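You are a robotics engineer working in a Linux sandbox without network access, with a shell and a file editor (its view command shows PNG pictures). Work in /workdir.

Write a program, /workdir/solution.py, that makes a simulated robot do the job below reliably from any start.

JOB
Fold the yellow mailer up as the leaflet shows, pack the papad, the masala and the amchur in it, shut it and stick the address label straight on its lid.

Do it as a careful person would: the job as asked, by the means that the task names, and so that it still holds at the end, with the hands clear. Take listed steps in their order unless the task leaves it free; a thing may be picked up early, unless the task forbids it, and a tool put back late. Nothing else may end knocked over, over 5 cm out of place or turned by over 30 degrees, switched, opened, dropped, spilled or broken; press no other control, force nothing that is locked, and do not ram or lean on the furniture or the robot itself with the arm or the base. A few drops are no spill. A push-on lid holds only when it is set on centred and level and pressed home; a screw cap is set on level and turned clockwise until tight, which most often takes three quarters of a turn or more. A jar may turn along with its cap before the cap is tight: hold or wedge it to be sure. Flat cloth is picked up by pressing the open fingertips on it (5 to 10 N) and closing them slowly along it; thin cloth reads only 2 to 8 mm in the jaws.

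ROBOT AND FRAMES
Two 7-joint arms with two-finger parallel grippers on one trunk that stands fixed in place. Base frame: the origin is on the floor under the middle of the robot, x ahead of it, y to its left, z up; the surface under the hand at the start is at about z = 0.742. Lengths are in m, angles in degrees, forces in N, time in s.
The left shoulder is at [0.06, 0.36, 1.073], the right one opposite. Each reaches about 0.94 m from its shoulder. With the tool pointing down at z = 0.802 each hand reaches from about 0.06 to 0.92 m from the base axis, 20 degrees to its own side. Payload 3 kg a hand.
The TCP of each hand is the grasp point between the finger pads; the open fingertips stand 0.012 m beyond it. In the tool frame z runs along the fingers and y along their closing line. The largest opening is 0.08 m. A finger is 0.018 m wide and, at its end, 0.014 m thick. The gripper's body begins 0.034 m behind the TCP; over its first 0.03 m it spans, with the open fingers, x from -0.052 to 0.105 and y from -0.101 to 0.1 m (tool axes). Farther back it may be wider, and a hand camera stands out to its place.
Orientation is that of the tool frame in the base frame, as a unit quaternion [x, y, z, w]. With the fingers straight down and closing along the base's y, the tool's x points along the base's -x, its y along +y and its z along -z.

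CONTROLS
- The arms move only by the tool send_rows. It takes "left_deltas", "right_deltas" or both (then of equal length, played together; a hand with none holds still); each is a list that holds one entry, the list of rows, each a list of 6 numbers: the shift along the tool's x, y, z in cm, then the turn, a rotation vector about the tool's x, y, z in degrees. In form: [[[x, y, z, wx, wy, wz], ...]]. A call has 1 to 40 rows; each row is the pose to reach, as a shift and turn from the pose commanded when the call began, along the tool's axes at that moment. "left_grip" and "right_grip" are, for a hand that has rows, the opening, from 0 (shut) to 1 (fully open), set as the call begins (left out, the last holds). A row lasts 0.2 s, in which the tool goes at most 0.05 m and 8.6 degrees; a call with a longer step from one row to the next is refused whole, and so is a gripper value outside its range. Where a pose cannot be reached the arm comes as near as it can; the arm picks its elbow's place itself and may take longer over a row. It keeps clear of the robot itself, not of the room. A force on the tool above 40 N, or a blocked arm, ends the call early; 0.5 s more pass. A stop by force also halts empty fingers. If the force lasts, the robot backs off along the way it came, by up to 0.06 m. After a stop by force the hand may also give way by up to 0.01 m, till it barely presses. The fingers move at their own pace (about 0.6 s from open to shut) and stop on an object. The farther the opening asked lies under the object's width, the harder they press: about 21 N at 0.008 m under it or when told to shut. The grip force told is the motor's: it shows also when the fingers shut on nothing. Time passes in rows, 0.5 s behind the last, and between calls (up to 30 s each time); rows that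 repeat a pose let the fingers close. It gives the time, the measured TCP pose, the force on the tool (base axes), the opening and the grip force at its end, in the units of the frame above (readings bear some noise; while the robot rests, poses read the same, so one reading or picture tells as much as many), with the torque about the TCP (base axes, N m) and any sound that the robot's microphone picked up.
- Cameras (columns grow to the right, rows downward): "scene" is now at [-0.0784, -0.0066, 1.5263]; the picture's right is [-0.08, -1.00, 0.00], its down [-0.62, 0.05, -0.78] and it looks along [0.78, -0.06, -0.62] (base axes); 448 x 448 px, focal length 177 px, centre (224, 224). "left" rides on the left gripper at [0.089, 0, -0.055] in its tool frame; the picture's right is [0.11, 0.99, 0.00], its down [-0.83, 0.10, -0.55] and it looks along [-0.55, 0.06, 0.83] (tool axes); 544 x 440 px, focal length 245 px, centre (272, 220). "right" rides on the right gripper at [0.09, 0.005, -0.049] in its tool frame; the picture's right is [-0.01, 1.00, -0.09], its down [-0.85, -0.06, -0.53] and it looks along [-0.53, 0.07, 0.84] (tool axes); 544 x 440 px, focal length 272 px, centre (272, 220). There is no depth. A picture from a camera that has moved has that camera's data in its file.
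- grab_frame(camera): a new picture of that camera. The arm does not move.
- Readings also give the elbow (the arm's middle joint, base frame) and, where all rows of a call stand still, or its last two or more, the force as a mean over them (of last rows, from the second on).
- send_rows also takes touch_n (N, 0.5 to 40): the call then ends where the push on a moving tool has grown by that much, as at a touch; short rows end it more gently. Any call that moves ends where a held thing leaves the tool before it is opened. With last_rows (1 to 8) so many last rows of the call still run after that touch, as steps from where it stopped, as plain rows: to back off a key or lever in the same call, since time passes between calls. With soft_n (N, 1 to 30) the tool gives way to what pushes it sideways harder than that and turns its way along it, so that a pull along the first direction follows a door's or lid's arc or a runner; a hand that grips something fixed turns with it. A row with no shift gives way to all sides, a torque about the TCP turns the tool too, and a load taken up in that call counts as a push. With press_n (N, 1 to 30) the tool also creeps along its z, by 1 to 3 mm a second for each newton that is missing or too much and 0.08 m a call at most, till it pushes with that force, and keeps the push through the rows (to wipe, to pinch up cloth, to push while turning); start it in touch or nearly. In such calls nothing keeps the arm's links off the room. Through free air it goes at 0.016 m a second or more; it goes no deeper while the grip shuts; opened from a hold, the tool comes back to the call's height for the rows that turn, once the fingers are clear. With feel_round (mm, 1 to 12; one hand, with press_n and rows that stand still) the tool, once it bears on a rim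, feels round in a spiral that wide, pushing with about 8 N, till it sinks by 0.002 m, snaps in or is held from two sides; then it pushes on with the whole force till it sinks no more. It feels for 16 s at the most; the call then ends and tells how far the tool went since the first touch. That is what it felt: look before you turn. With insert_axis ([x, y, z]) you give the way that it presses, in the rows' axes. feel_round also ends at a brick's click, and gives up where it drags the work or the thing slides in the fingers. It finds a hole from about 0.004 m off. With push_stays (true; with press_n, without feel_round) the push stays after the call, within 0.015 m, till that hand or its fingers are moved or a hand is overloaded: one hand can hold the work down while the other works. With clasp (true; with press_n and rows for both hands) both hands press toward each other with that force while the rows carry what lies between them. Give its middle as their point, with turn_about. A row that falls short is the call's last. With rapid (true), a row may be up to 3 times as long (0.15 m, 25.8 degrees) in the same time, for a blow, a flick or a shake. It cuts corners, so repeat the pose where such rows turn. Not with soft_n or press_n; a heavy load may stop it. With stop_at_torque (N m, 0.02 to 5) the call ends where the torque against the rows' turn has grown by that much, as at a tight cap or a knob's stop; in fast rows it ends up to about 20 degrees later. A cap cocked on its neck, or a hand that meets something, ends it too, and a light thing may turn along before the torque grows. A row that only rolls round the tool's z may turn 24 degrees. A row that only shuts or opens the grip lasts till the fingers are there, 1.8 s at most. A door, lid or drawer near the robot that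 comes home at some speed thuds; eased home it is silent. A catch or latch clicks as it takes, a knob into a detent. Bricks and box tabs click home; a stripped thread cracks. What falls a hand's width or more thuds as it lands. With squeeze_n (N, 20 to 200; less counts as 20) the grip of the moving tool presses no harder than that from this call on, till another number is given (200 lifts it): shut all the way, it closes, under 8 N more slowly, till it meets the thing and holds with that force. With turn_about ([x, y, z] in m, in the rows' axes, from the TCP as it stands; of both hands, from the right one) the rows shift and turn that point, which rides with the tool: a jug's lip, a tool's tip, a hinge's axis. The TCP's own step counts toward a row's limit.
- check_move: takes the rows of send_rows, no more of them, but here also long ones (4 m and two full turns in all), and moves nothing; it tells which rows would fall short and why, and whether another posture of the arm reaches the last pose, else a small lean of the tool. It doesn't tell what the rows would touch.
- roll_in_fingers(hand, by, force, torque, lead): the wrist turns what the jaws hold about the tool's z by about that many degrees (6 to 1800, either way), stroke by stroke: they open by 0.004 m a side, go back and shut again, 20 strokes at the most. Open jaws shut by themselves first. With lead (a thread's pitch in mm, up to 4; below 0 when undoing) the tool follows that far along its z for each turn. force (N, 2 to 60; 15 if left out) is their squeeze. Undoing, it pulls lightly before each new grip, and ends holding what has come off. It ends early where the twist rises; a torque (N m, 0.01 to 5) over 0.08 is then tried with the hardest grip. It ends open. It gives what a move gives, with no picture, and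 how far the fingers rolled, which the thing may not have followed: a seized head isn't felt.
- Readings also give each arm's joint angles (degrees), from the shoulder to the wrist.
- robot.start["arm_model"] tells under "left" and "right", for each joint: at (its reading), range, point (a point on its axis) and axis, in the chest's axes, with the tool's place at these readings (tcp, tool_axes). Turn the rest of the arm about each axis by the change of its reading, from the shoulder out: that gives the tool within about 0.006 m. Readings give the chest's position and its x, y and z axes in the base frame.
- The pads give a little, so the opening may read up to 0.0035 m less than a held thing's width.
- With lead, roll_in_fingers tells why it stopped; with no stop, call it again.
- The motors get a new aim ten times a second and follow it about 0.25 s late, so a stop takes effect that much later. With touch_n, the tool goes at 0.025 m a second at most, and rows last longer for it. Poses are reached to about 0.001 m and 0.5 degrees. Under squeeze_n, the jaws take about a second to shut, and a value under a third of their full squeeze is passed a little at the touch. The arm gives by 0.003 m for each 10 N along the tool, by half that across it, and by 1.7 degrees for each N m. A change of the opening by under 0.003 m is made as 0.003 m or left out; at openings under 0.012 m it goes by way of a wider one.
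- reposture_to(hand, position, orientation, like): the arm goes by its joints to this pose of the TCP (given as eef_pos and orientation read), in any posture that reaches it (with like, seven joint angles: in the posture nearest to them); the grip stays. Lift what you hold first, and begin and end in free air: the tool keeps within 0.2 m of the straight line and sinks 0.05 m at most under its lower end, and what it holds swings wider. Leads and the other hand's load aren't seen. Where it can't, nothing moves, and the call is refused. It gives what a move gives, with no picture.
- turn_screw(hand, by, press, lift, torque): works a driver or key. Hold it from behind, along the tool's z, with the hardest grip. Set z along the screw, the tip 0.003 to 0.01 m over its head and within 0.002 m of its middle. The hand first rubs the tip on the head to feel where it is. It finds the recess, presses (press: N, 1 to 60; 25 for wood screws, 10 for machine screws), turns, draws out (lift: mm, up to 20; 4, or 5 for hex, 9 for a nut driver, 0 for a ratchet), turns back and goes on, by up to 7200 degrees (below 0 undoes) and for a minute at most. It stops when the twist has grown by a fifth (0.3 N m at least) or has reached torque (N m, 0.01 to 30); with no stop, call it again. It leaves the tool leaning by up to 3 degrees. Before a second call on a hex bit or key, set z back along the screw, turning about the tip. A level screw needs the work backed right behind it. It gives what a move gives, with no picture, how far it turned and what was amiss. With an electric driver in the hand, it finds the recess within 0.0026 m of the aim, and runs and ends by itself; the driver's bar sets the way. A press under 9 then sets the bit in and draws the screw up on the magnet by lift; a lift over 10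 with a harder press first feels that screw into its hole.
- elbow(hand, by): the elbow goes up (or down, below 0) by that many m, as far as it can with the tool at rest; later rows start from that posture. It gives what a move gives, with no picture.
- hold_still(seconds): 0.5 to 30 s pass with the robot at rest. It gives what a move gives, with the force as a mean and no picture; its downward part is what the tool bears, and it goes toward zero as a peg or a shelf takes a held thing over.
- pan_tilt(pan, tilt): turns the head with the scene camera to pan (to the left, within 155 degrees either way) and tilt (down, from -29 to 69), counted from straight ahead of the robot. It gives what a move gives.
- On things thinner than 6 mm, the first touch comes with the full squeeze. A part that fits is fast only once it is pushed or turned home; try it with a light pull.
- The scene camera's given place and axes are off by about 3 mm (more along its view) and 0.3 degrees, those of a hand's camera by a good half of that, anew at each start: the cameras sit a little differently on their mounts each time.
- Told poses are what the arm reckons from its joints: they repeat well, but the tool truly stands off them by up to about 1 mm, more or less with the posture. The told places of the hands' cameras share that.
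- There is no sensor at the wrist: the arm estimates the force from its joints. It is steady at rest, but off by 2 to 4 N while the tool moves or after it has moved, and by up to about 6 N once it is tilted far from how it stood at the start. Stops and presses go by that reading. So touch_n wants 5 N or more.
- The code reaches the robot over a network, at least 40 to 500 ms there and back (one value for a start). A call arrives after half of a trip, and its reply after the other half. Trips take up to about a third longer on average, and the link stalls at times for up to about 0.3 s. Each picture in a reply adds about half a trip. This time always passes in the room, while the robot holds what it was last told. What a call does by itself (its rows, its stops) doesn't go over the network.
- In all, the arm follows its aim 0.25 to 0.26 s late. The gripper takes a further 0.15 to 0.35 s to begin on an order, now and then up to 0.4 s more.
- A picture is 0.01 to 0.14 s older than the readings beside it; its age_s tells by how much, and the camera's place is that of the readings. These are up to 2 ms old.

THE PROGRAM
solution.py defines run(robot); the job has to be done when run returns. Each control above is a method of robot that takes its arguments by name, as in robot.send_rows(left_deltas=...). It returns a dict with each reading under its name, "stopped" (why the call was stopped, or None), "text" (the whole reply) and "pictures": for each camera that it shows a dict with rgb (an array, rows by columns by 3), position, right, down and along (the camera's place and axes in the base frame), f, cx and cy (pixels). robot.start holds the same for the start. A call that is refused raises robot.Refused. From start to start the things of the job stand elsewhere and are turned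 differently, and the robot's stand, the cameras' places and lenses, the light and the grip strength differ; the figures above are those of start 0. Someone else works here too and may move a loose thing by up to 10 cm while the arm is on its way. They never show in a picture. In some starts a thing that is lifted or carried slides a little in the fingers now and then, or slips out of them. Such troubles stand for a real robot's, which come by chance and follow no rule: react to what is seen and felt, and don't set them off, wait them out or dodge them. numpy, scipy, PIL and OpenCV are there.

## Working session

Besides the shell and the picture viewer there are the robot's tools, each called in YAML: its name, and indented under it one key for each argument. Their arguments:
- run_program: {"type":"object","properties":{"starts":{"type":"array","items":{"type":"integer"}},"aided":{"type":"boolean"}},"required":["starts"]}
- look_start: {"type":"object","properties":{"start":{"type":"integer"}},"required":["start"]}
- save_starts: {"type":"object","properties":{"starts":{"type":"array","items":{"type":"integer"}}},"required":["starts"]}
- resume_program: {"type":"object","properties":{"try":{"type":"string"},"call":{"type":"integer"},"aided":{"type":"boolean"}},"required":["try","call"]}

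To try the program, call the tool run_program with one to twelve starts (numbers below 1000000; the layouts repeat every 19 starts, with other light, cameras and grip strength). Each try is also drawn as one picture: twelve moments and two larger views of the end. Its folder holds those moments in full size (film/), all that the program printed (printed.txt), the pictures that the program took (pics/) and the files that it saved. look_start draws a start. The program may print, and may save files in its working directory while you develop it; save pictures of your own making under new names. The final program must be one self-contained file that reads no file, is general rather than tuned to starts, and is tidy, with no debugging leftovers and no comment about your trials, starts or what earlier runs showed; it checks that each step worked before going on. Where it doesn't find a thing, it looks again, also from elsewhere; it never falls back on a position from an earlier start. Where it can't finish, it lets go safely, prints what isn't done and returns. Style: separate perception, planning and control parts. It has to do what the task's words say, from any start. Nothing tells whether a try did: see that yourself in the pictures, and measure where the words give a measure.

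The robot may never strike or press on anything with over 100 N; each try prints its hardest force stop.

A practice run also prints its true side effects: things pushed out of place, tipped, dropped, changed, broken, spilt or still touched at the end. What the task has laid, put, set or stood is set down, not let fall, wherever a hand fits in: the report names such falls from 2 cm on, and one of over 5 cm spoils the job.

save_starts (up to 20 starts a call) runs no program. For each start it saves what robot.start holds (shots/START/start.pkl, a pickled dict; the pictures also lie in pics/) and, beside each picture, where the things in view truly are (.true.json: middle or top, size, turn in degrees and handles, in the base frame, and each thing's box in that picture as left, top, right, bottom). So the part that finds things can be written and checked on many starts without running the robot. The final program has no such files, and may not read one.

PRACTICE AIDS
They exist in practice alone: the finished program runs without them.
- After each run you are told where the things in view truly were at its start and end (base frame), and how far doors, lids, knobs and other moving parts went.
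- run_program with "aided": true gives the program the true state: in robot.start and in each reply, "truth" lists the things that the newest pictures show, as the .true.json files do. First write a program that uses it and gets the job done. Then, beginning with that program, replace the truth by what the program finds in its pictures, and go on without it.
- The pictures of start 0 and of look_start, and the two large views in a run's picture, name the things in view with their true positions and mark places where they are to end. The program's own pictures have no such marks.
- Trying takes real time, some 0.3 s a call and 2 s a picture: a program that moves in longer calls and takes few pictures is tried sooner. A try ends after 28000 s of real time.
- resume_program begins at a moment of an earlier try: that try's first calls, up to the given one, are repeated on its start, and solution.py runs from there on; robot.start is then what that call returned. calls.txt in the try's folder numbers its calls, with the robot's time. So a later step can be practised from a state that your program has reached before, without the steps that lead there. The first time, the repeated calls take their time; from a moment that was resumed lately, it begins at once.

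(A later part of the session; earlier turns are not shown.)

```bash
cd /workdir && ls && ls dev runs | head -100 && cat dev/base.py && cat dev/model.py
```

```text
dev
pics
runs
shots
solution.py
start0
tmp
dev:
base.py
clear.py
dry.py
e1.py
e2.py
e3.py
fitc.py
fitc2.py
kin.py
last.sh
mk.sh
model.py
mont.py
raw.py
seq.py
seq1.py
x.py

runs:
002_start1
003_start0
004_start0
005_start0
006_start0
007_start0
008_start0
009_start0
010_start3
011_start3
012_start3
013_start3
014_start3
015_start3
016_start3
017_start3
018_start3
019_start3
020_start3
021_start3
022_start3
023_start3
024_start3
025_start0
025_start1
025_start11
025_start13
025_start2
025_start5
026_start3
027_start3
028_start3
029_start3
import math, json, time
import numpy as np
import cv2
from scipy.spatial.transform import Rotation as Rot

def unit(v):
    v = np.asarray(v, float)
    return v / np.linalg.norm(v)
def rz(d): return Rot.from_rotvec([0, 0, math.radians(d)]).as_matrix()
def cs(d): return math.cos(math.radians(d)), math.sin(math.radians(d))
DOWN = np.diag([-1., 1., -1.])
TIP = 0.0127
HANDS = ('left', 'right')
SIDE = {'left': 1, 'right': -1}

def ori(q):
    """q: x, y, z, yaw, lean_x, lean_y"""
    return Rot.from_rotvec(np.radians([-q[5], q[4], 0])).as_matrix() @ rz(q[3]) @ DOWN

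def to_q(p, R, near):
    up = -R[:, 2]
    h = math.hypot(up[0], up[1]); a = math.degrees(math.atan2(h, up[2]))
    l = up[:2] / max(h, 1e-9) * a
    M = Rot.from_rotvec(np.radians([-l[1], l[0], 0])).as_matrix().T @ R @ DOWN
    y = math.degrees(math.atan2(M[1, 0], M[0, 0]))
    return np.array([*p, y + 360 * round((near - y) / 360), *l])

def log(*a):
    with open('log.txt', 'a') as f: print(*a, file=f)

def eased(far, ang, step, turn):
    n = 1
    while True:
        i = np.arange(n)
        size = np.minimum(0.006 + 0.011 * np.minimum(i + 0.6, n - 1 - i), min(step, turn * max(far, 1e-6) / max(ang, 1e-6)))
        if n == 1: size = np.minimum(0.012, [min(step, turn * max(far, 1e-6) / max(ang, 1e-6))])
        if size.sum() >= max(far, 1e-6) * (1 - 1e-6): return np.cumsum(size) / size.sum()
        n += 1

class Bot:
    def __init__(s, robot):
        s.r = robot; s.last = robot.start
        if 'left_eef_pos' not in s.last: s.last = robot.hold_still(seconds=0.5)
        s.cmd = {h: s.meas(h) for h in HANDS}
        s.T = {}; s.n = -1; s.note()
    def meas(s, h):
        p = np.array(s.last[h + '_eef_pos']); R = Rot.from_quat(s.last[h + '_orientation']).as_matrix()
        az = math.degrees(math.atan2(p[1] - 0.36 * SIDE[h], p[0] - 0.06))
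        return to_q(p, R, az + SIDE[h] * s.last[h + '_joint angles'][6])
    def force(s, h): return np.array(s.last[h + '_force'])
    def note(s):
        s.n += 1; s.fresh = set()
        with open('raw.jsonl', 'a') as f: f.write(json.dumps({k: v for k, v in s.last.items() if k not in ('pictures', 'text')}) + '\n')
        for t in s.last.get('truth', []):
            k = t['name'].replace('yellow mailer ', ''); s.T[k] = t; s.fresh.add(k)
        for k, v in s.last.items():
            if not (k.startswith(('left_', 'right_', 'chest', 'head', 'stop', 'hardest')) or 'joints allow' in k or k in ('text', 'time', 'truth', 'pictures', 'arm_model')): log('  ##', k.replace('out of reach, approached as far as the arm can',''), v)
    def box(s):
        if hasattr(s,'O') and type(s.r).__name__=='Fake': return
        m = s.T['yellow mailer']
        s.O = np.array([*m['centre'][:2], s.O[2] if hasattr(s,'O') else m['foot_top_z'][0]]); s.yaw = m['yaw']
        s.B = rz(s.yaw)
        s.L, s.W = m['size'][:2]
    def P(s, u, v, z, xdir=-90, lean=(0, 0), off=(0, 0, 0)):
        """off: tool-frame offset from the fingertip centre; lean: (toward +u, toward +v) degrees"""
        l = s.B[:2, :2] @ np.array(lean, float)
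        q = np.array([0, 0, 0, xdir + s.yaw + 180, *l], float)
        q[:3] = s.O + s.B @ np.array([u, v, z]) - ori(q) @ (np.array(off) + [0, 0, TIP])
        return q
    def G(s, p, z, x, near=-90, off=(0, 0, 0)):
        z = unit(z); x = unit(np.array(x, float) - z * (z @ x)); R = s.B @ np.column_stack([x, np.cross(z, x), z])
        return to_q(s.O + s.B @ np.array(p) - R @ (np.array(off) + [0, 0, TIP]), R, near + s.yaw + 180)
    def st(s, tag='', hands='lr'):
        o = f'[{s.n}] {tag}'
        for h in HANDS:
            if h[0] in hands:
                q = s.meas(h)
                o += f' {h[0]}:' + ','.join(f'{x*1000:.1f}' for x in s.B.T @ (q[:3] + ori(q)[:, 2] * TIP - s.O)) + ' F' + ','.join(f'{x:.1f}' for x in s.B.T @ s.force(h)) + f" w{s.last[h+'_gripper_width']*1000:.0f}"
        m = s.T['yellow mailer']
        o += ' M' + ('' if 'yellow mailer' in s.fresh else '~') + ','.join(f'{x*1000:.0f}' for x in s.B.T @ (np.array(m['centre']) - s.O)) + f" y{m['yaw']-s.yaw:.0f} t{m.get('tilt')} |"
        for k, t in sorted(s.T.items()):
            if 'now' in t and abs(t['now']) > 1.5:
                o += ' ' + ''.join(w[0] for w in k.replace(' wall','').split()) + (f"={t['now']:.0f}" if k in s.fresh else '?')
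        log(o)
    def pic(s, c):
        r = s.r.grab_frame(camera=c)
        keep = s.last; s.last = dict(truth=r.get('truth', [])); s.note(); s.last = keep
        return r['pictures'][c]
    def rows(s, h, poses):
        q0 = s.cmd[h]; R0 = ori(q0)
        return [[*map(float, R0.T @ (q[:3] - q0[:3]) * 100), *map(float, np.degrees(Rot.from_matrix(R0.T @ ori(q)).as_rotvec()))] for q in poses]
    def move(s, left=None, right=None, step=0.04, turn=8.0, grip=None, hold=0, **kw):
        ways = {h: np.atleast_2d(w) for h, w in (('left', left), ('right', right)) if w is not None}
        n = max(len(w) for w in ways.values())
        dense = {h: [] for h in ways}
        prev = {h: s.cmd[h] for h in ways}
        for i in range(n):
            tgt = {h: w[min(i, len(w) - 1)] for h, w in ways.items()}
            far = max(np.linalg.norm((tgt[h] - prev[h])[:3]) for h in ways)
            ang = max(abs((tgt[h] - prev[h])[3]) + np.linalg.norm((tgt[h] - prev[h])[4:]) for h in ways)
            for h in ways: dense[h] += [prev[h] + (tgt[h] - prev[h]) * t for t in eased(far, ang, step, turn)]
            prev = tgt
        for h in ways: dense[h] += [dense[h][-1]] * hold
        N = len(next(iter(dense.values())))
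        i = 0
        while i < N:
            j = min(N, i + 40)
            for h in ways:
                for m in range(i, j):
                    if np.abs(dense[h][m] - s.cmd[h])[3:].sum() > 150: j = m; break
            a = dict(kw)
            for h in ways:
                a[h + '_deltas'] = [s.rows(h, dense[h][i:j])]
                if grip and h in grip: a[h + '_grip'] = float(grip[h])
            s.last = s.r.send_rows(**a)
            for h in ways: s.cmd[h] = dense[h][j - 1]
            s.note()
            if s.last['stopped']:
                log('STOP', s.last['stopped'][8:150])
                for h in HANDS: s.cmd[h] = s.meas(h)
                break
            short = [h for h in ways if any(k.startswith(h + ' hand out of reach') for k in s.last)]
            for h in short: s.cmd[h] = s.meas(h)
            if short: break
            i = j
        return s.last
    def rel(s, h, u=0, v=0, z=0):
        q = s.cmd[h].copy(); q[:3] += s.B @ [u, v, z]; return q
CARD = 0.003
TOP = 0.0066

def flat_panels(L, W, H):
    """name -> (parent, point on the hinge, outward direction, outline), all in the flat blank's (u, v)."""
    a, b = L / 2, W / 2
    lid, wing, flap, ear = W - 0.0033, H - 0.009, H - 0.0055, 0.45 * W
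    e, w, f = a - 0.0033, a - 0.011, a - 0.0145
    v1, v2 = b + H, b + H + lid
    rect = lambda u, lo, hi: [(-u, lo), (u, lo), (u, hi), (-u, hi)]
    corner = [(f - 0.025 + 0.025 * c, v2 + flap - 0.025 + 0.025 * s) for c, s in map(cs, (0, 22.5, 45, 67.5, 90))]
    P = {'floor': (None, (0, 0), (1, 0), rect(a, -b, b)),
         'front': ('floor', (0, -b), (0, -1), rect(e, -v1 + 0.0015, -b)),
         'back': ('floor', (0, b), (0, 1), rect(e, b, v1)),
         'lid': ('back', (0, v1), (0, 1), rect(w, v1, v2)),
         'flap': ('lid', (0, v2), (0, 1), [(-f, v2), (f, v2)] + corner + [(-u, v) for u, v in corner[::-1]])}
    for s, n in ((1, '+'), (-1, '-')):
        m = lambda pts, t=1: [(s * u, t * v) for u, v in pts][::s * t]
        u1, u2, u3 = a + H, a + H + TOP, a + 2 * H + TOP - 0.002
        P['outer' + n] = ('floor', (s * a, 0), (s, 0), m([(a, -b - 0.0015), (u1, -b - 0.0015), (u1, b + 0.0015), (a, b + 0.0015)]))
        P['top' + n] = ('outer' + n, (s * u1, 0), (s, 0), m([(u1, 0.003 - b), (u2, 0.003 - b), (u2, b - 0.003), (u1, b - 0.003)]))
        P['inner' + n] = ('top' + n, (s * u2, 0), (s, 0), m([(u2, 0.003 - b), (u3, 0.006 - b), (u3, b - 0.006), (u2, b - 0.003)]))
        shape = [(e, b + 0.002), (e + ear - 0.004, b + 0.0025), (e + ear, b + 0.0065), (e + ear, b + 0.69 * H), (e + 0.47 * ear, v1 - 0.004), (e, v1 - 0.003)]
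        P['front ear' + n] = ('front', (s * e, 0), (s, 0), m(shape, -1))
        P['back ear' + n] = ('back', (s * e, 0), (s, 0), m(shape))
        curve = [(0, 0.003), (0.2, 0.005), (0.45, 0.012), (0.7, 0.023), (0.88, 0.034), (1, 0.045)]
        P['wing' + n] = ('lid', (s * w, 0), (s, 0), m([(w + k * wing, v1 + d) for k, d in curve] + [(w + wing, v2 - 0.0075 - wing / 3), (w, v2 - 0.0075)]))
    return P

def folded_panels(L, W, H, angles):
    """name -> (outline in the box's frame, normal of the inner face), with the hinges at these angles."""
    out, place = {}, {None: (np.eye(3), np.zeros(3))}
    for name, (parent, at, away, outline) in flat_panels(L, W, H).items():
        R, t = place[parent]
        at = np.array([*at, CARD / 2])
        turn = Rot.from_rotvec(math.radians(angles.get(name, 0)) * np.array([away[1], -away[0], 0.])).as_matrix()
        R, t = R @ turn, t + R @ (at - turn @ at)
        place[name] = R, t
        out[name] = (np.c_[outline, np.full(len(outline), CARD / 2)] @ R.T + t, R[:, 2])
    return out
```

```bash
cd /workdir && cat dev/seq.py && cat dev/x.py && cat dev/mk.sh dev/last.sh dev/raw.py
```

```text
def chk(b,tag,items):
    if type(b.r).__name__=='Fake':
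        import clear,types; clear.report(types.SimpleNamespace(**globals()),b,tag,items)
def sync(b,*hs):
    for h in hs: b.cmd[h]=b.meas(h)
def park(h): return np.array([0.58,0.28*SIDE[h],0.98,0,0,0.])
def wait(b,t):
    b.last=b.r.hold_still(seconds=t); b.note(); b.st(f'wait{t}','')
def go(b,h,way,grip=None,**k): return b.move(**{h:way},grip=None if grip is None else {h:grip},**k)
def up(q,z):
    q=q.copy(); q[2]+=z; return q
def hold(b,h,q,grip,F=18,over=0.08):
    """q: touching pose"""
    go(b,h,[up(q,over),up(q,0.004)],grip)
    go(b,h,up(q,-F/3000),step=0.0015); b.st('hold',h[0])
def unhold(b,h,z=0.09): go(b,h,up(b.cmd[h],z))
def drag(b,x,y,yaw,rho=0.09,d=None):
    if d is None: d=-90-(b.yaw+yaw)/2
    c,sn=cs(d)
    Q=lambda z: {h:b.P(-SIDE[h]*rho*c,-SIDE[h]*rho*sn,z,d-90-90*SIDE[h],(-SIDE[h]*10*c,-SIDE[h]*10*sn)) for h in HANDS}
    b.move(**Q(0.09),grip={h:0.1 for h in HANDS}); b.move(**Q(0.008)); b.move(**Q(0.0015),step=0.0015)
    O=b.O.copy(); y0=b.yaw; way=[]
    for t in np.linspace(0,1,9)[1:]:
        b.O[:2]=O[:2]+t*(np.array([x,y])-O[:2]); b.yaw=y0+t*(yaw-y0); b.B=rz(b.yaw); way.append(Q(0.0015))
    b.move(**{h:[w[h] for w in way] for h in HANDS},step=0.012,turn=6); b.st('dragged')
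    b.move(**Q(0.09)); b.box()
def pry(b,h,hinge,out,R,xdir,sgn,F,top=35,normal=None):
    """hinge: (u,v) under the contact; out: unit (u,v) from hinge to the edge; sgn: which finger"""
    hinge,out=np.array(hinge),np.array(out,float); off=(0,sgn*0.054,0)
    def arc(a,r=R,z=0):
        c,s=cs(a); return b.P(*(hinge+out*(r*c+0.0015*s)),0.0015+r*s-0.0015*c+z,xdir,-out,off)
    go(b,h,[arc(0,R+0.007,0.04),arc(0,R+0.007,0.004),arc(0,R+0.007,0.001),arc(0,R+0.007,-0.002)],1); b.st('touch',h[0])
    z=b.meas(h)[2]-arc(0)[2]+0.0002
    go(b,h,arc(0,R+0.0005,z))
    n=np.r_[-out if normal is None else normal,-0.2]; n=ori(b.cmd[h]).T@b.B@unit(n)
    go(b,h,[arc(0,R,z)]*4+[arc(a,R,z) for a in (1.5,4,8,*range(13,top+3,5),top-8,top-16,top-24)],press_n=F,insert_axis=list(map(float,n))); b.st('pried')
    go(b,h,b.rel(h,*(out*0.02))); b.st('off',''); sync(b,h)
def swing(b,hinge,out,R,xdir,sgn,a,lean=(0,0),h0=0.012,w=0.08):
    hinge,out=np.array(hinge),np.array(out,float); c,s=cs(a)
    tilt=-(np.array(lean)@out)
    r,hh=(R,min(h0,max(0,R*s-0.001))) if a<=90+tilt else (R-h0,0)
    return b.P(*(hinge+out*(r*c+0.0015*s-0.0025*max(c,0))),0.0015+r*s-0.0015*c,xdir,np.array(lean)-out,(0,sgn*(w/2+0.014),-hh))
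def front(b):
    P=b.P; R=b.H-0.0015; hv=-b.W/2
    hold(b,'left',P(-0.035,0.015,0.0045,-90,(0,15)),1); go(b,'left',b.rel('left',v=-0.003))
    go(b,'right',P(0.1,-0.22,0.1,0))
    pry(b,'right',(0.035,hv),(0,-1),R,0,-1,9)
    go(b,'left',up(b.cmd['left'],0.015)); b.box()
    hold(b,'left',P(-0.075,0.015,0.0045,-90,(0,15)),1,over=0.01); go(b,'left',b.rel('left',v=-0.003))
    S=lambda a: swing(b,(0.06,hv),(0,-1),R,0,-1,a,(np.clip((a-10)/4,0,15),0))
    q=S(5); q[:3]+=b.B@[0,-0.008,0]
    go(b,'right',q,step=0.01)
    go(b,'right',[S(a) for a in range(5,141,5)]); b.st('front')
    go(b,'right',[S(a) for a in range(140,49,-10)]); b.st('rel','')
    go(b,'right',b.rel('right',u=0.15,v=-0.02,z=0.08)); b.box()
def back(b):
    P=b.P; w=b.L/2-0.011; d=b.W-0.0033-0.0075-0.02/3; R=b.H+d; hinge=(-w-0.02,b.W/2)
    go(b,'left',[up(b.cmd['left'],0.07),P(-0.2,0.15,0.1,-161)])
    hold(b,'right',P(0.05,-0.012,0.003,-90,(0,3)),1)
    pry(b,'left',hinge,(0,1),R,-161,-1,7,top=38,normal=(0.32,-0.95))
    def S(a,l=None):
        c,s=cs(a); h=np.interp(a,(50,80),(0.005,0.014)); r=R
        if a>90: h,r=0,R-0.014
        if l is None: l=np.clip((a-10)*0.6,0,15)
        return P(hinge[0],hinge[1]+r*c+0.0015*s-0.002*max(c,0),max(0.001,0.0015+r*s-0.0015*c-h),-161-min(19,a/4),(-np.clip(a-8,0,25),l-1),(0,-0.054,0))
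    q=S(2); q[:3]+=b.B@[0,0.008,0]
    go(b,'left',[q]+[S(a) for a in range(2,87,4)]); b.st('back')
    go(b,'left',[S(a) for a in range(82,17,-8)]); b.st('rel','')
    go(b,'right',[up(b.cmd['right'],0.02),P(0.19,-0.005,0.03),P(0.19,0,0.08)]); b.box()
    hold(b,'right',P(b.L/2+0.085,0,0.004,0,(10,0)),0.85,16)
    go(b,'left',[S(a) for a in range(22,151,4)]); b.st('over')
    go(b,'left',[S(a) for a in range(146,57,-8)]); b.st('rel','')
    go(b,'left',b.rel('left',u=-0.08,v=0.01)); b.st('',''); b.pic('left')
    unhold(b,'right')
def ears(b,h):
    s=-SIDE[h]; e=b.L/2-0.0033; nm='right' if s>0 else 'left'
    for t,wall in ((-1,'front'),(1,'back')):
        c,sn=cs(69); a0=-28 if t<0 else -16
        along=np.array([0,t*c,sn]); inward=np.array([0,-t*sn,c]); side=np.array([s,0,0.])
        def E(a,r=0.45*b.W-0.010):
            c,sn=cs(a); d=side*c+inward*sn; n=-side*sn+inward*c
            k=np.interp(a,(0,70),(1,0)); lean=(0,5) if t<0 else (s*10*k,-20-14*k); xd=-90+(t>0)*s*20*k
            m=ori(b.P(0,0,0,xd,lean)).T@b.B@n
            p=np.array([s*e,t*b.W/2,0.0015])+along*(0.69*b.H+0.003)+d*r-n*(0.0015+0.009*abs(m[0])+0.007*abs(m[1])+max(0,m[2])*0.013)
            return b.P(*p,xd,lean,(0,s*0.047,-0.011))
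        q=E(a0); q[:3]+=b.B@[s*0.035,0,0]
        go(b,h,[up(q,0.02)+np.r_[b.B@[s*0.03,0,0],0,0,0],q],1)
        chk(b,'ear',[(E(a),0.08,{'front':70,'back':70,wall+' ear'+'-+'[s>0]:max(a,0)}) for a in range(-8,130,8)])
        go(b,h,[E(a) for a in np.linspace(a0,134,13)]); b.st('ear',h[0])
        go(b,h,[E(a) for a in range(118,55,-18)]); b.st('rel','')
        go(b,h,b.rel(h,u=s*0.04))
def hold_side(b,h,F=18):
    s=-SIDE[h]; hold(b,h,b.P(s*(b.L/2+0.048),0,0.002,-90-s*90,(s*30,0),(-0.009,0,0)),0.85,F,0.05)
def upright(b,h):
    s=-SIDE[h]; Q=lambda z,u=0.001: b.P(s*(b.L/2+u),0,z,-90-s*90,(s*58,0),(-0.009,0,0))
    go(b,h,[up(b.cmd[h],0.04),Q(0.065,0.04),Q(0.06),Q(0.047)],0.047/0.08); b.st('on ears')
    go(b,h,Q(0.043),0.03/0.08,hold=1); b.st('on ears')
    go(b,h,Q(0.039),0.0125/0.08,hold=1); b.st('on ears')
def side(b,h,first=True):
    s=-SIDE[h]; a0=b.L/2; V=-0.021; H=b.H; R=H-0.002; n='-+'[s>0]
    def S(lo,be,hh=0,d=0,l=-1,w=0.08,dz=0,V=V):
        ch=lo+be; c,sn=cs(ch); y=w/2+0.014
        p=np.array([a0,0.0015])+H*np.array(cs(lo))+TOP*np.array(cs(lo+min(90,be*0.7)))+0.0015*np.array([sn,-c])
        if ch<=90-l: r,k=R,hh
        elif ch<=180-l: r,k=R-hh,0
        else: r,k,y=R-hh-0.014,0,w/2
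        p+=r*np.array([c,sn])
        return b.P(s*(p[0]-d),V,p[1]+dz,-90,(s*l,0),(0,s*y,-k))
    def line(*pts):
        out=[]
        for p,q in zip(pts,pts[1:]):
            out+=list(np.linspace(p,q,max(1,int(math.ceil((abs(q[0]-p[0])*1.5+abs(q[1]-p[1]))/9)))+1)[1:])
        chk(b,'side',[(S(*x),0.08,{'front':70,'back':70,'front ear'+n:90,'back ear'+n:90,'outer'+n:x[0],'top'+n:x[1]/2,'inner'+n:x[1]/2}) for x in out])
        return out
    go(b,h,[S(0,0,0,-0.007,dz=z) for z in (0.04,0.004,0.001,-0.002)],1); b.st('touch',h[0])
    dz=b.meas(h)[2]-S(0,0)[2]+0.0002
    go(b,h,[S(0,0,0,d,dz=dz) for d in (-0.004,-0.001,0.0015,0.003)]); b.st('edge')
    k=0.016
    go(b,h,[S(*x,dz=dz) for x in line((0,0,0,0.003),(0,2,0,0.003),(0,6,0,0.003),(0,25,0.001,0.003),(0,50,0.003,0.002),(0,80,k,0))]); b.st('p80')
    go(b,h,[S(*x) for x in line((0,80,k,0,-1),(45,75,k,0,8))]); b.st('lo45',h[0])
    go(b,h,[S(*x) for x in line((45,75,k,0,8),(88,70,k,0,8))]); b.st('lo88',h[0])
    if first: upright(b,'left' if h=='right' else 'right'); b.pic('right')
    go(b,h,[S(*x) for x in line((88,70,k,0,8),(90,90,k,0,8))]); b.st('be90',h[0])
    go(b,h,[S(*x) for x in line((90,90,k,0,8),(90,115,0.012,0,5))]); b.st('be115',h[0])
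    go(b,h,[S(*x) for x in line((90,115,0.012,0,5),(90,140,0.011,0,0))]); b.st('be140',h[0]); b.pic(h)
    go(b,h,[S(*x) for x in line((90,140,0.011,0,0),(90,160,0.011,0,0))]); b.st('be160',h[0])
def run(robot):
    b = Bot(robot); b.box(); b.H=0.056; b.O[2]=0.7377
    b.move(left=park('left'),right=park('right'))
    drag(b,0.51,0.03,-50); go(b,'right',park('right'))
    front(b); back(b)
    go(b,'right',b.P(0.2,0,0.09))
    hold(b,'right',b.P(b.L/2+0.082,0,0.003,-90),0.35,14); b.box()
    ears(b,'left'); b.pic('left'); b.box(); side(b,'left')
def run(robot):
    b = Bot(robot); b.box(); b.H=0.056; b.O[2]=0.7377; P=b.P
    go(b,'left',P(-0.2,0,0.1))
    hold(b,'left',b.P(-b.L/2-0.036,0,0.003,-90,(0,0)),1,14,0.04)
    unhold(b,'right',0.04); b.box()
    ears(b,'right'); go(b,'right',P(0.21,0,0.07)); go(b,'right',P(0.2,0,0.07,-180,(30,0))); hold_side(b,'right')
    unhold(b,'left',0.04); go(b,'left',P(-0.21,0,0.05)); b.box()
    ears(b,'left'); b.box(); side(b,'left')
#!/bin/bash
cd /workdir; cat dev/base.py dev/model.py dev/seq.py $X > solution.py; [ -n "$1" ] && python3 dev/dry.py "$@"; true
#!/bin/bash
cd /workdir; R=$(ls -d runs/* | tail -1); echo $R; cat $R/log.txt; F=$(ls $R/pics/*.png | grep -v 000_); [ -n "$F" ] && python3 dev/mont.py tmp/a.png ${1:-3} ${2:-1} 1 $F
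import sys,json,numpy as np
rs=[json.loads(l) for l in open(sys.argv[1]+'/raw.jsonl')]
for i in range(int(sys.argv[2]),int(sys.argv[3])+1):
    r=rs[i]; m=[t for t in r.get('truth',[]) if t['name']=='yellow mailer']
    print(i,m and (m[0]['centre'],m[0]['yaw']),*[(r.get(h+'_eef_pos'),r.get(h+'_force')) for h in ('left','right')],[v for k,v in r.items() if 'hardest' in k])
```

```bash
cd /workdir && dev/last.sh 2 1; ls runs/029_start3 runs/029_start3/film; cat dev/dry.py dev/clear.py dev/mont.py; wc dev/kin.py
```

```text
runs/029_start3
[3] hold l:-125.0,0.3,2.8 F-2.8,-2.2,13.7 w80 M1,1,1 y0 t0 | b? f?
[6] ear r:116.9,-33.6,38.0 F3.2,-0.6,2.2 w80 M-12,3,1 y0 t0 | b? f? rfe=126
[7] rel M-12,3,1 y0 t0 | b? f? rfe=66
[10] ear r:118.4,35.0,39.0 F2.7,-0.6,2.4 w80 M-14,3,1 y1 t0 | b? f? rbe=106 rfe=66
[11] rel M-14,3,1 y1 t0 | b? f? rbe=53 rfe?
[16] hold r:129.2,-0.2,6.2 F-1.2,-9.7,29.0 w68 M-14,3,1 y1 t0 | b? f? rbe=53 rfe=66
[20] ear l:-117.5,-33.0,42.6 F-0.5,-0.4,0.4 w80 M1,1,1 y0 t0 | b? f? lfe=135 rbe=53 rfe=66
[21] rel M1,1,1 y0 t0 | b? f? lfe=68 rbe=53 rfe=66
[24] ear l:-119.1,35.1,43.4 F-4.1,-1.0,0.4 w80 M5,4,3 y-1 t1 | b? f? lbe=116 lfe=68 rbe=53 rfe=66
[25] rel M5,4,1 y-1 t0 | b? f? lbe=59 lfe? rbe=53 rfe=66
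[27] touch l:-266.2,-21.7,0.1 F-0.9,-2.7,4.5 w80 M0,0,1 y0 t0 | b? f=65 lbe? lfe? rbe=53 rfe=66
[28] edge l:-257.3,-21.3,0.2 F-4.0,-0.5,2.4 w79 r:142.9,-4.6,6.3 F6.2,-4.7,23.6 w69 M0,0,1 y0 t0 | b? f=65 lbe? lfe? rbe=53 rfe=66
[29] p80 l:-213.8,-21.0,43.8 F-2.4,-1.0,1.7 w80 r:142.9,-4.6,6.3 F6.1,-4.5,23.5 w69 M0,0,1 y0 t0 | b? f? lbe=58 lfe=68 li=62 lt=19 rbe=53 rfe=66
[30] lo45 l:-163.5,-21.3,73.5 F-1.3,-0.0,0.2 w80 M1,0,14 y0 t8 | b? f? lbe=58 lfe=68 li=97 lo=16 lt=20 rbe=53 rfe=66 ro=7
[31] lo88 l:-104.9,-21.3,69.0 F0.1,0.2,0.8 w80 M0,0,1 y0 t0 | b? f? lbe=58 lfe=68 li=49 lo=3 lt=6 rbe=53 rfe=66
[32] on ears l:-104.8,-21.0,68.9 F-0.6,-0.6,0.1 w80 r:84.8,0.3,50.3 F0.5,-1.8,7.1 w46 M-4,-2,1 y1 t0 | b? f? lbe=58 lfe=68 li=49 lo=3 lt=6 rbe=51 rfe=54
[33] on ears l:-104.8,-21.0,69.0 F-0.6,-0.6,0.2 w80 r:85.1,0.1,45.8 F1.0,-0.1,5.3 w30 M-6,-3,2 y1 t1 | b? f? lbe=58 lfe=68 li=49 lo=3 lt=6 rbe=47 rfe=52
[34] on ears l:-104.8,-21.0,69.0 F-0.5,-0.6,0.1 w80 r:84.7,-0.7,41.1 F2.2,0.4,2.3 w12 M-6,-3,1 y1 t0 | b? f? lbe=58 lfe=68 li=48 lo=3 lt=6 rbe=47 rfe=52
[36] be90 l:-98.9,-20.7,55.1 F-0.4,0.3,1.6 w80 M-6,-3,1 y1 t0 | b? f? lbe=58 lfe=68 li=48 lo=3 lt=6 rbe=47 rfe=52
[37] be115 l:-96.4,-20.4,44.0 F-1.1,0.2,0.5 w80 M-6,-3,1 y1 t0 | b? f=70 lbe=58 lfe=68 li=48 lo=3 lt=6 rbe=47 rfe=52
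[38] be140 l:-102.9,-20.6,35.3 F0.3,-0.2,-0.1 w80 M-6,-3,1 y1 t0 | b? f? lbe=58 lfe=68 li=48 lo=3 lt=6 rbe=47 rfe=52
[40] be160 l:-110.8,-20.9,29.8 F1.2,1.4,0.9 w80 M-6,-3,1 y1 t0 | b? f? lbe=58 lfe=68 li=48 lo=3 lt=6 rbe=47 rfe=52
runs/029_start3:
calls.txt
film
film.png
log.txt
pics
printed.txt
raw.jsonl
solution.py

runs/029_start3/film:
00_130s.png
01_139s.png
02_149s.png
03_149s.png
04_160s.png
05_169s.png
06_180s.png
07_193s.png
08_203s.png
09_203s.png
10_216s.png
11_226s.png
"""dry run: python3 dev/dry.py START [raw.jsonl index]"""
import sys, pickle, json, os, numpy as np, importlib.util
sys.path.insert(0,'/workdir/dev')
from scipy.spatial.transform import Rotation as Rot
import kin
class Fake:
    class Refused(Exception): pass
    def __init__(s, n, raw=None):
        s.start = pickle.load(open(f'/workdir/shots/{n}/start.pkl','rb'))
        s.start['truth'] = json.load(open(f'/workdir/shots/{n}/pics/000_scene.true.json'))['things']
        if raw: s.start.update(raw)
        s.j = {h: np.array(s.start[h+'_joint angles']) for h in ('left','right')}
        s.p = {h: (np.array(s.start[h+'_eef_pos']), Rot.from_quat(s.start[h+'_orientation']).as_matrix()) for h in s.j}
        s.w = {h: s.start[h+'_gripper_width'] for h in s.j}; s.n = 0; s.t = 0
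    def reply(s):
        r = dict(stopped=None, text='', truth=s.start['truth'], time=s.t)
        for h in s.j:
            r.update({h+'_eef_pos': list(s.p[h][0]), h+'_orientation': list(Rot.from_matrix(s.p[h][1]).as_quat()), h+'_force':[0,0,0], h+'_ft_torque':[0,0,0], h+'_gripper_width': s.w[h], h+'_joint angles': list(s.j[h])})
        return r
    def hold_still(s, seconds): s.t += seconds; return s.reply()
    def grab_frame(s, camera): return dict(pictures=s.start['pictures'], truth=s.start['truth'])
    def send_rows(s, **a):
        s.n += 1
        hs = [h for h in s.j if h+'_deltas' in a]; p0 = dict(s.p); best=(9,''); bad=set()
        for h in hs: s.w[h] = a.get(h+'_grip', s.w[h]/0.08)*0.08
        N=len(a[hs[0]+'_deltas'][0]); s.t += N*0.2+0.8
        for i in range(N):
            for h in hs:
                row = np.array(a[h+'_deltas'][0][i]); p,R = p0[h]
                s.p[h] = (p+R@row[:3]/100, R@Rot.from_rotvec(np.radians(row[3:])).as_matrix())
                j, e = kin.ik(h, s.j[h], *s.p[h], it=30)
                if e>0.002: bad.add(h+' unreachable')
                else: s.j[h]=j
                rg=np.array(kin.AM[h]['range']); m=np.minimum(s.j[h]-rg[:,0],rg[:,1]-s.j[h])
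                if m.min()<6: bad.add(f'{h} j{m.argmin()+1}')
            if i%3==0 or i==N-1:
                d = kin.pairs(kin.parts('left',s.j['left'],s.w['left']), kin.parts('right',s.j['right'],s.w['right']))
                k=min(d,key=d.get); best=min(best,(d[k],f'{k} row {i}/{N}'))
        if os.environ.get('J') and s.n%int(os.environ['J'])==0: print(s.n,*[(s.j[h].round().astype(int).tolist(),round(kin.fk(h,s.j[h])[2][3][2],2)) for h in s.j])
        if best[0]<0.025 or bad:
            f=sys._getframe(2)
            while f.f_code.co_name in ('go','move'): f=f.f_back
            print(f'call {s.n} {f.f_code.co_name}+{f.f_lineno-f.f_code.co_firstlineno}: {best[0]*1000:.0f} {best[1]}', *bad)
        return s.reply()
if __name__=='__main__':
    raw=None
    if len(sys.argv)>2:
        rs=[json.loads(l) for l in open(sys.argv[2]+'/raw.jsonl')]; raw=rs[int(sys.argv[3])]
    spec=importlib.util.spec_from_file_location('sol','/workdir/solution.py'); m=importlib.util.module_from_spec(spec); spec.loader.exec_module(m)
    os.makedirs('/workdir/tmp/dry',exist_ok=True); os.chdir('/workdir/tmp/dry'); os.system('rm -f log.txt raw.jsonl')
    r=Fake(int(sys.argv[1]),raw); m.run(r); print('time',round(r.t), 'calls', r.n)
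"""distance of hand parts to the mailer's panels (dry runs only)"""
import numpy as np, cv2, kin
def dist(m,b,q,w,angles):
    R=m.ori(q); out={}
    parts=dict(kin.HANDP); f=kin.fingers(w); parts['f+']=(f[:len(f)//2],0); parts['f-']=(f[len(f)//2:],0)
    for name,(poly,n) in m.folded_panels(b.L,b.W,b.H,angles).items():
        e1=m.unit(poly[1]-poly[0]); E=np.array([e1,np.cross(n,e1),n]); P2=((poly-poly[0])@E.T)[:,:2]
        for k,(v,r) in parts.items():
            X=(((v@R.T+q[:3])-b.O)@b.B-poly[0])@E.T
            A=P2[None]; D=np.roll(P2,-1,0)[None]-A; Y=X[:,None,:2]-A
            t=np.clip((Y*D).sum(2)/(D*D).sum(2),0,1); de=np.linalg.norm(Y-t[...,None]*D,axis=2).min(1)
            cr=D[...,0]*Y[...,1]-D[...,1]*Y[...,0]; de[(cr>=0).all(1)|(cr<=0).all(1)]=0
            out[k,name]=np.hypot(de,X[:,2]).min()-r-0.0015
    for k,(v,r) in parts.items(): out[k,'table']=(v@R.T+q[:3])[:,2].min()-r-b.O[2]
    return out
def report(m,b,tag,items,lim=0.008):
    best={}
    for i,(q,w,a) in enumerate(items):
        for k,d in dist(m,b,q,w,a).items():
            if d<best.get(k,(lim,))[0]: best[k]=(d,i)
    print(tag,len(items),'; '.join(f'{k[0]}/{k[1]} {d*1000:.0f}@{i}' for k,(d,i) in best.items()))
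import sys, cv2, numpy as np, glob, os
# usage: mont.py out cols scale rot files...
out, cols, scale, rot = sys.argv[1], int(sys.argv[2]), float(sys.argv[3]), int(sys.argv[4])
ims=[]
for f in sys.argv[5:]:
    im=cv2.imread(f)
    if rot and 'scene' not in f and 'film' not in f: im=cv2.rotate(im,cv2.ROTATE_180)
    im=cv2.resize(im,None,fx=scale,fy=scale,interpolation=cv2.INTER_CUBIC if scale>1 else cv2.INTER_AREA)
    cv2.putText(im,os.path.basename(f)[:-4],(3,14),0,0.5,(0,255,0),1)
    ims.append(im)
H=max(i.shape[0] for i in ims);W=max(i.shape[1] for i in ims)
rows=(len(ims)+cols-1)//cols
M=np.zeros((rows*H,cols*W,3),np.uint8)
for k,i in enumerate(ims): M[k//cols*H:k//cols*H+i.shape[0],k%cols*W:k%cols*W+i.shape[1]]=i
cv2.imwrite(out,M)
  59  147 2958 dev/kin.py
```

View /workdir/start0/pics/000_scene.png

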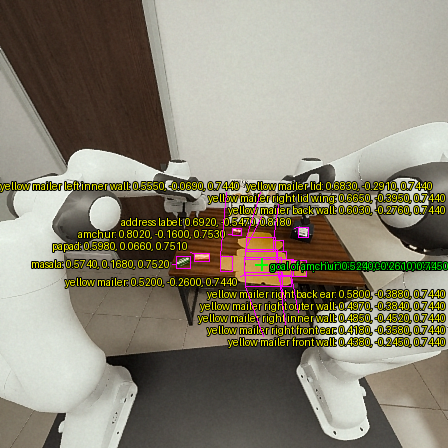

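View /workdir/runs/029_start3/film.png

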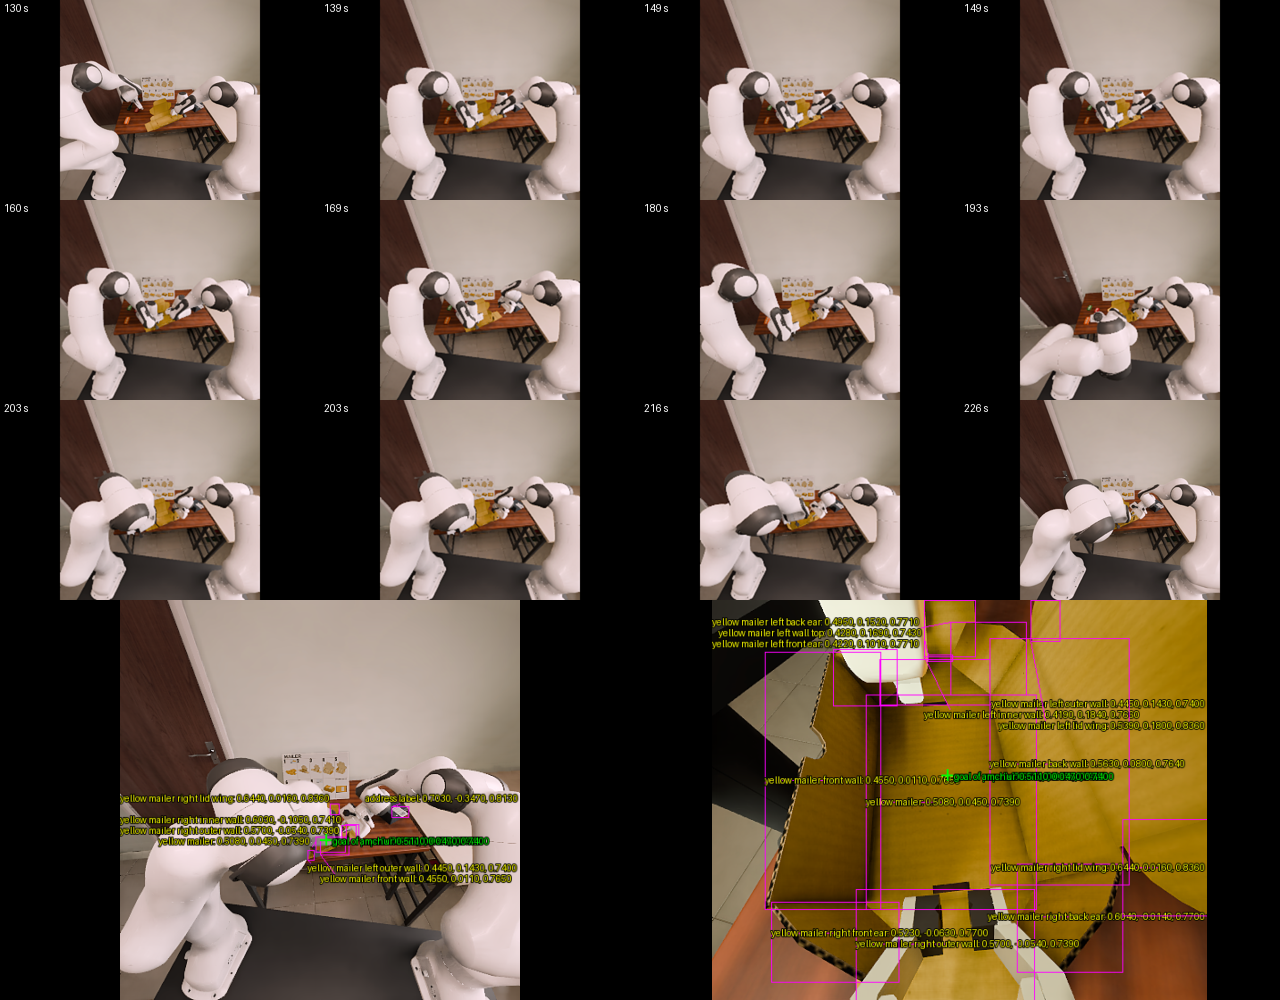

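View /workdir/tmp/a.png

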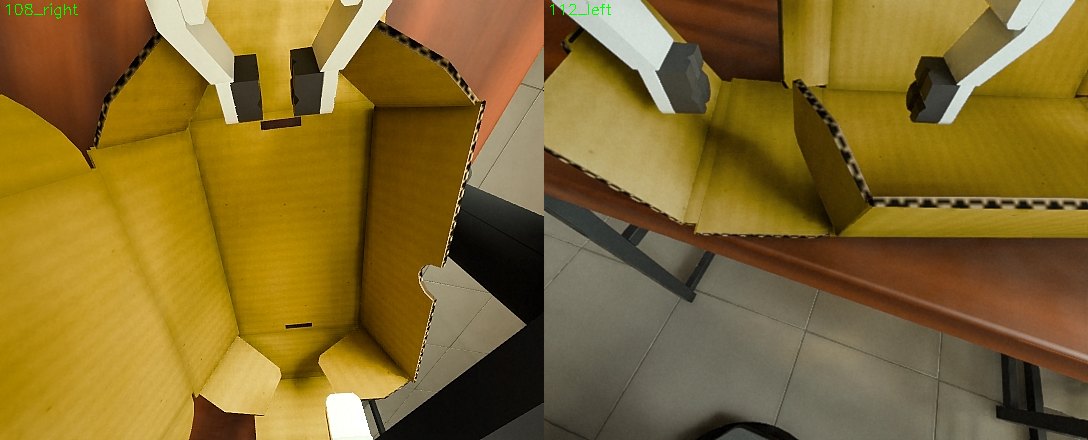

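```bash
cd /workdir && cat dev/kin.py; ls runs/004_start0/pics
```

```text
import pickle, numpy as np, math
from scipy.spatial.transform import Rotation as Rot
from base import ori, to_q, rz, TIP
AM = pickle.load(open('/workdir/shots/0/start.pkl','rb'))['arm_model']
def rod(a,t):
    K=np.array([[0,-a[2],a[1]],[a[2],0,-a[0]],[-a[1],a[0],0]]); return np.eye(3)+math.sin(t)*K+(1-math.cos(t))*K@K
def fk(h,j):
    m=AM[h]; R=np.eye(3); t=np.array([0,0,1.0731]); pts=[];axs=[]
    for i in range(7):
        p=np.array(m['point'][i]);a=np.array(m['axis'][i]);a/=np.linalg.norm(a)
        pts.append(R@p+t);axs.append(R@a)
        Ri=rod(a,math.radians(j[i]-m['at'][i])); t=t+R@(p-Ri@p); R=R@Ri
    return R@np.array(m['tcp'])+t, R@np.array(m['tool_axes']).T, np.array(pts), np.array(axs)
def ik(h,j,p,R,it=12,w=np.ones(7),j0=None,k=0):
    j=np.array(j,float); rg=np.array(AM[h]['range'])
    for _ in range(it):
        P,Q,pts,axs=fk(h,j)
        e=np.r_[p-P,Rot.from_matrix(R@Q.T).as_rotvec()]
        if np.abs(e).max()<2e-4: break
        J=np.vstack([np.cross(axs,P-pts).T,axs.T])*w
        Ji=J.T@np.linalg.inv(J@J.T+1e-4*np.eye(6))
        d=w*(Ji@e)
        if k: d+=(np.eye(7)-Ji@J)@np.radians(j0-j)*k
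        j=np.clip(j+np.degrees(d)*min(1,0.3/np.abs(d).max()),rg[:,0],rg[:,1])
    return j, np.abs(e).max()

def grid(lo,hi,s=0.01):
    g=np.stack(np.meshgrid(*[np.linspace(a,b,max(1,int(math.ceil((b-a)/s))+1)) for a,b in zip(lo,hi)],indexing='ij'),-1).reshape(-1,3)
    on=(np.isclose(g,lo)|np.isclose(g,hi)).any(1); return g[on]
def seg(a,b,n=8): return np.linspace(a,b,n)
HANDP={'body':(grid([-0.012,-0.090,-0.10],[0.012,0.090,-0.044]),0.010),
 'belly':(grid([-0.012,-0.075,-0.085],[0.012,0.075,-0.075]),0.014),
 'box':(grid([-0.052,-0.017,-0.082],[-0.03,0.017,-0.044]),0.0),
 'cam':(np.array([[0.094,0,-0.063]]),0.02),
 'brk':(seg([0.03,0,-0.09],[0.09,0,-0.065]),0.007),
 'l7':(seg([0,0,-0.13],[0,0,-0.2]),0.045),
 'pilot':(seg([0,0,-0.135],[-0.035,-0.035,-0.128]),0.022)}
def fingers(w):
    o=[]
    for s in (1,-1):
        f=np.vstack([grid([-0.009,0,-0.005],[0.009,0.014,0.0127],0.005),grid([-0.01,0.012,-0.034],[0.01,0.026,-0.02],0.005),grid([-0.0095,0.012,-0.013],[0.0095,0.02,-0.012],0.005)])
        f[:,1]=(f[:,1]+w/2)*s; o.append(f)
    return np.vstack(o)
def parts(h,j,w=None):
    p,R,pts,axs=fk(h,j)
    o={k:(v@R.T+p,r) for k,(v,r) in HANDP.items()}
    top=p-R[:,2]*0.207
    o['l6']=(np.vstack([seg(top-R[:,2]*0.01,pts[5])]),0.05)
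    f=axs[4]*np.sign(axs[4]@(pts[5]-pts[3]))
    o['l5']=(seg(pts[5]-f*0.36,pts[5]-f*0.22),0.055)
    for nm,sg in (('l5a',SG[h]),):
        o[nm]=(np.vstack([seg(pts[5]+sg*axs[5]*0.075-f*0.0,pts[5]+sg*axs[5]*0.06-f*0.2)]),0.035)
        o[nm+'h']=(seg(pts[5],pts[5]+sg*axs[5]*0.075),0.052)
    o['l5m']=(seg(pts[5]-f*0.22,pts[5]),0.052)
    if w is not None: o['fing']=(fingers(w)@R.T+p,0)
    return o
SG={'left':-1,'right':-1}
from scipy.spatial.distance import cdist
def pairs(A,B): return {(a,b):cdist(A[a][0],B[b][0]).min()-A[a][1]-B[b][1] for a in A for b in B}
000_left.json
000_left.png
000_right.json
000_right.png
000_scene.json
000_scene.png
002_right.json
002_right.png
005_right.json
005_right.png
007_right.json
007_right.png
009_right.json
009_right.png
012_right.json
012_right.png
014_right.json
014_right.png
016_right.json
016_right.png
019_right.json
019_right.png
021_right.json
021_right.png
024_right.json
024_right.png
026_right.json
026_right.png
029_right.json
029_right.png
031_right.json
031_right.png
034_right.json
034_right.png
036_left.json
036_left.png
039_left.json
039_left.png
041_left.json
041_left.png
044_left.json
044_left.png
046_left.json
046_left.png
```

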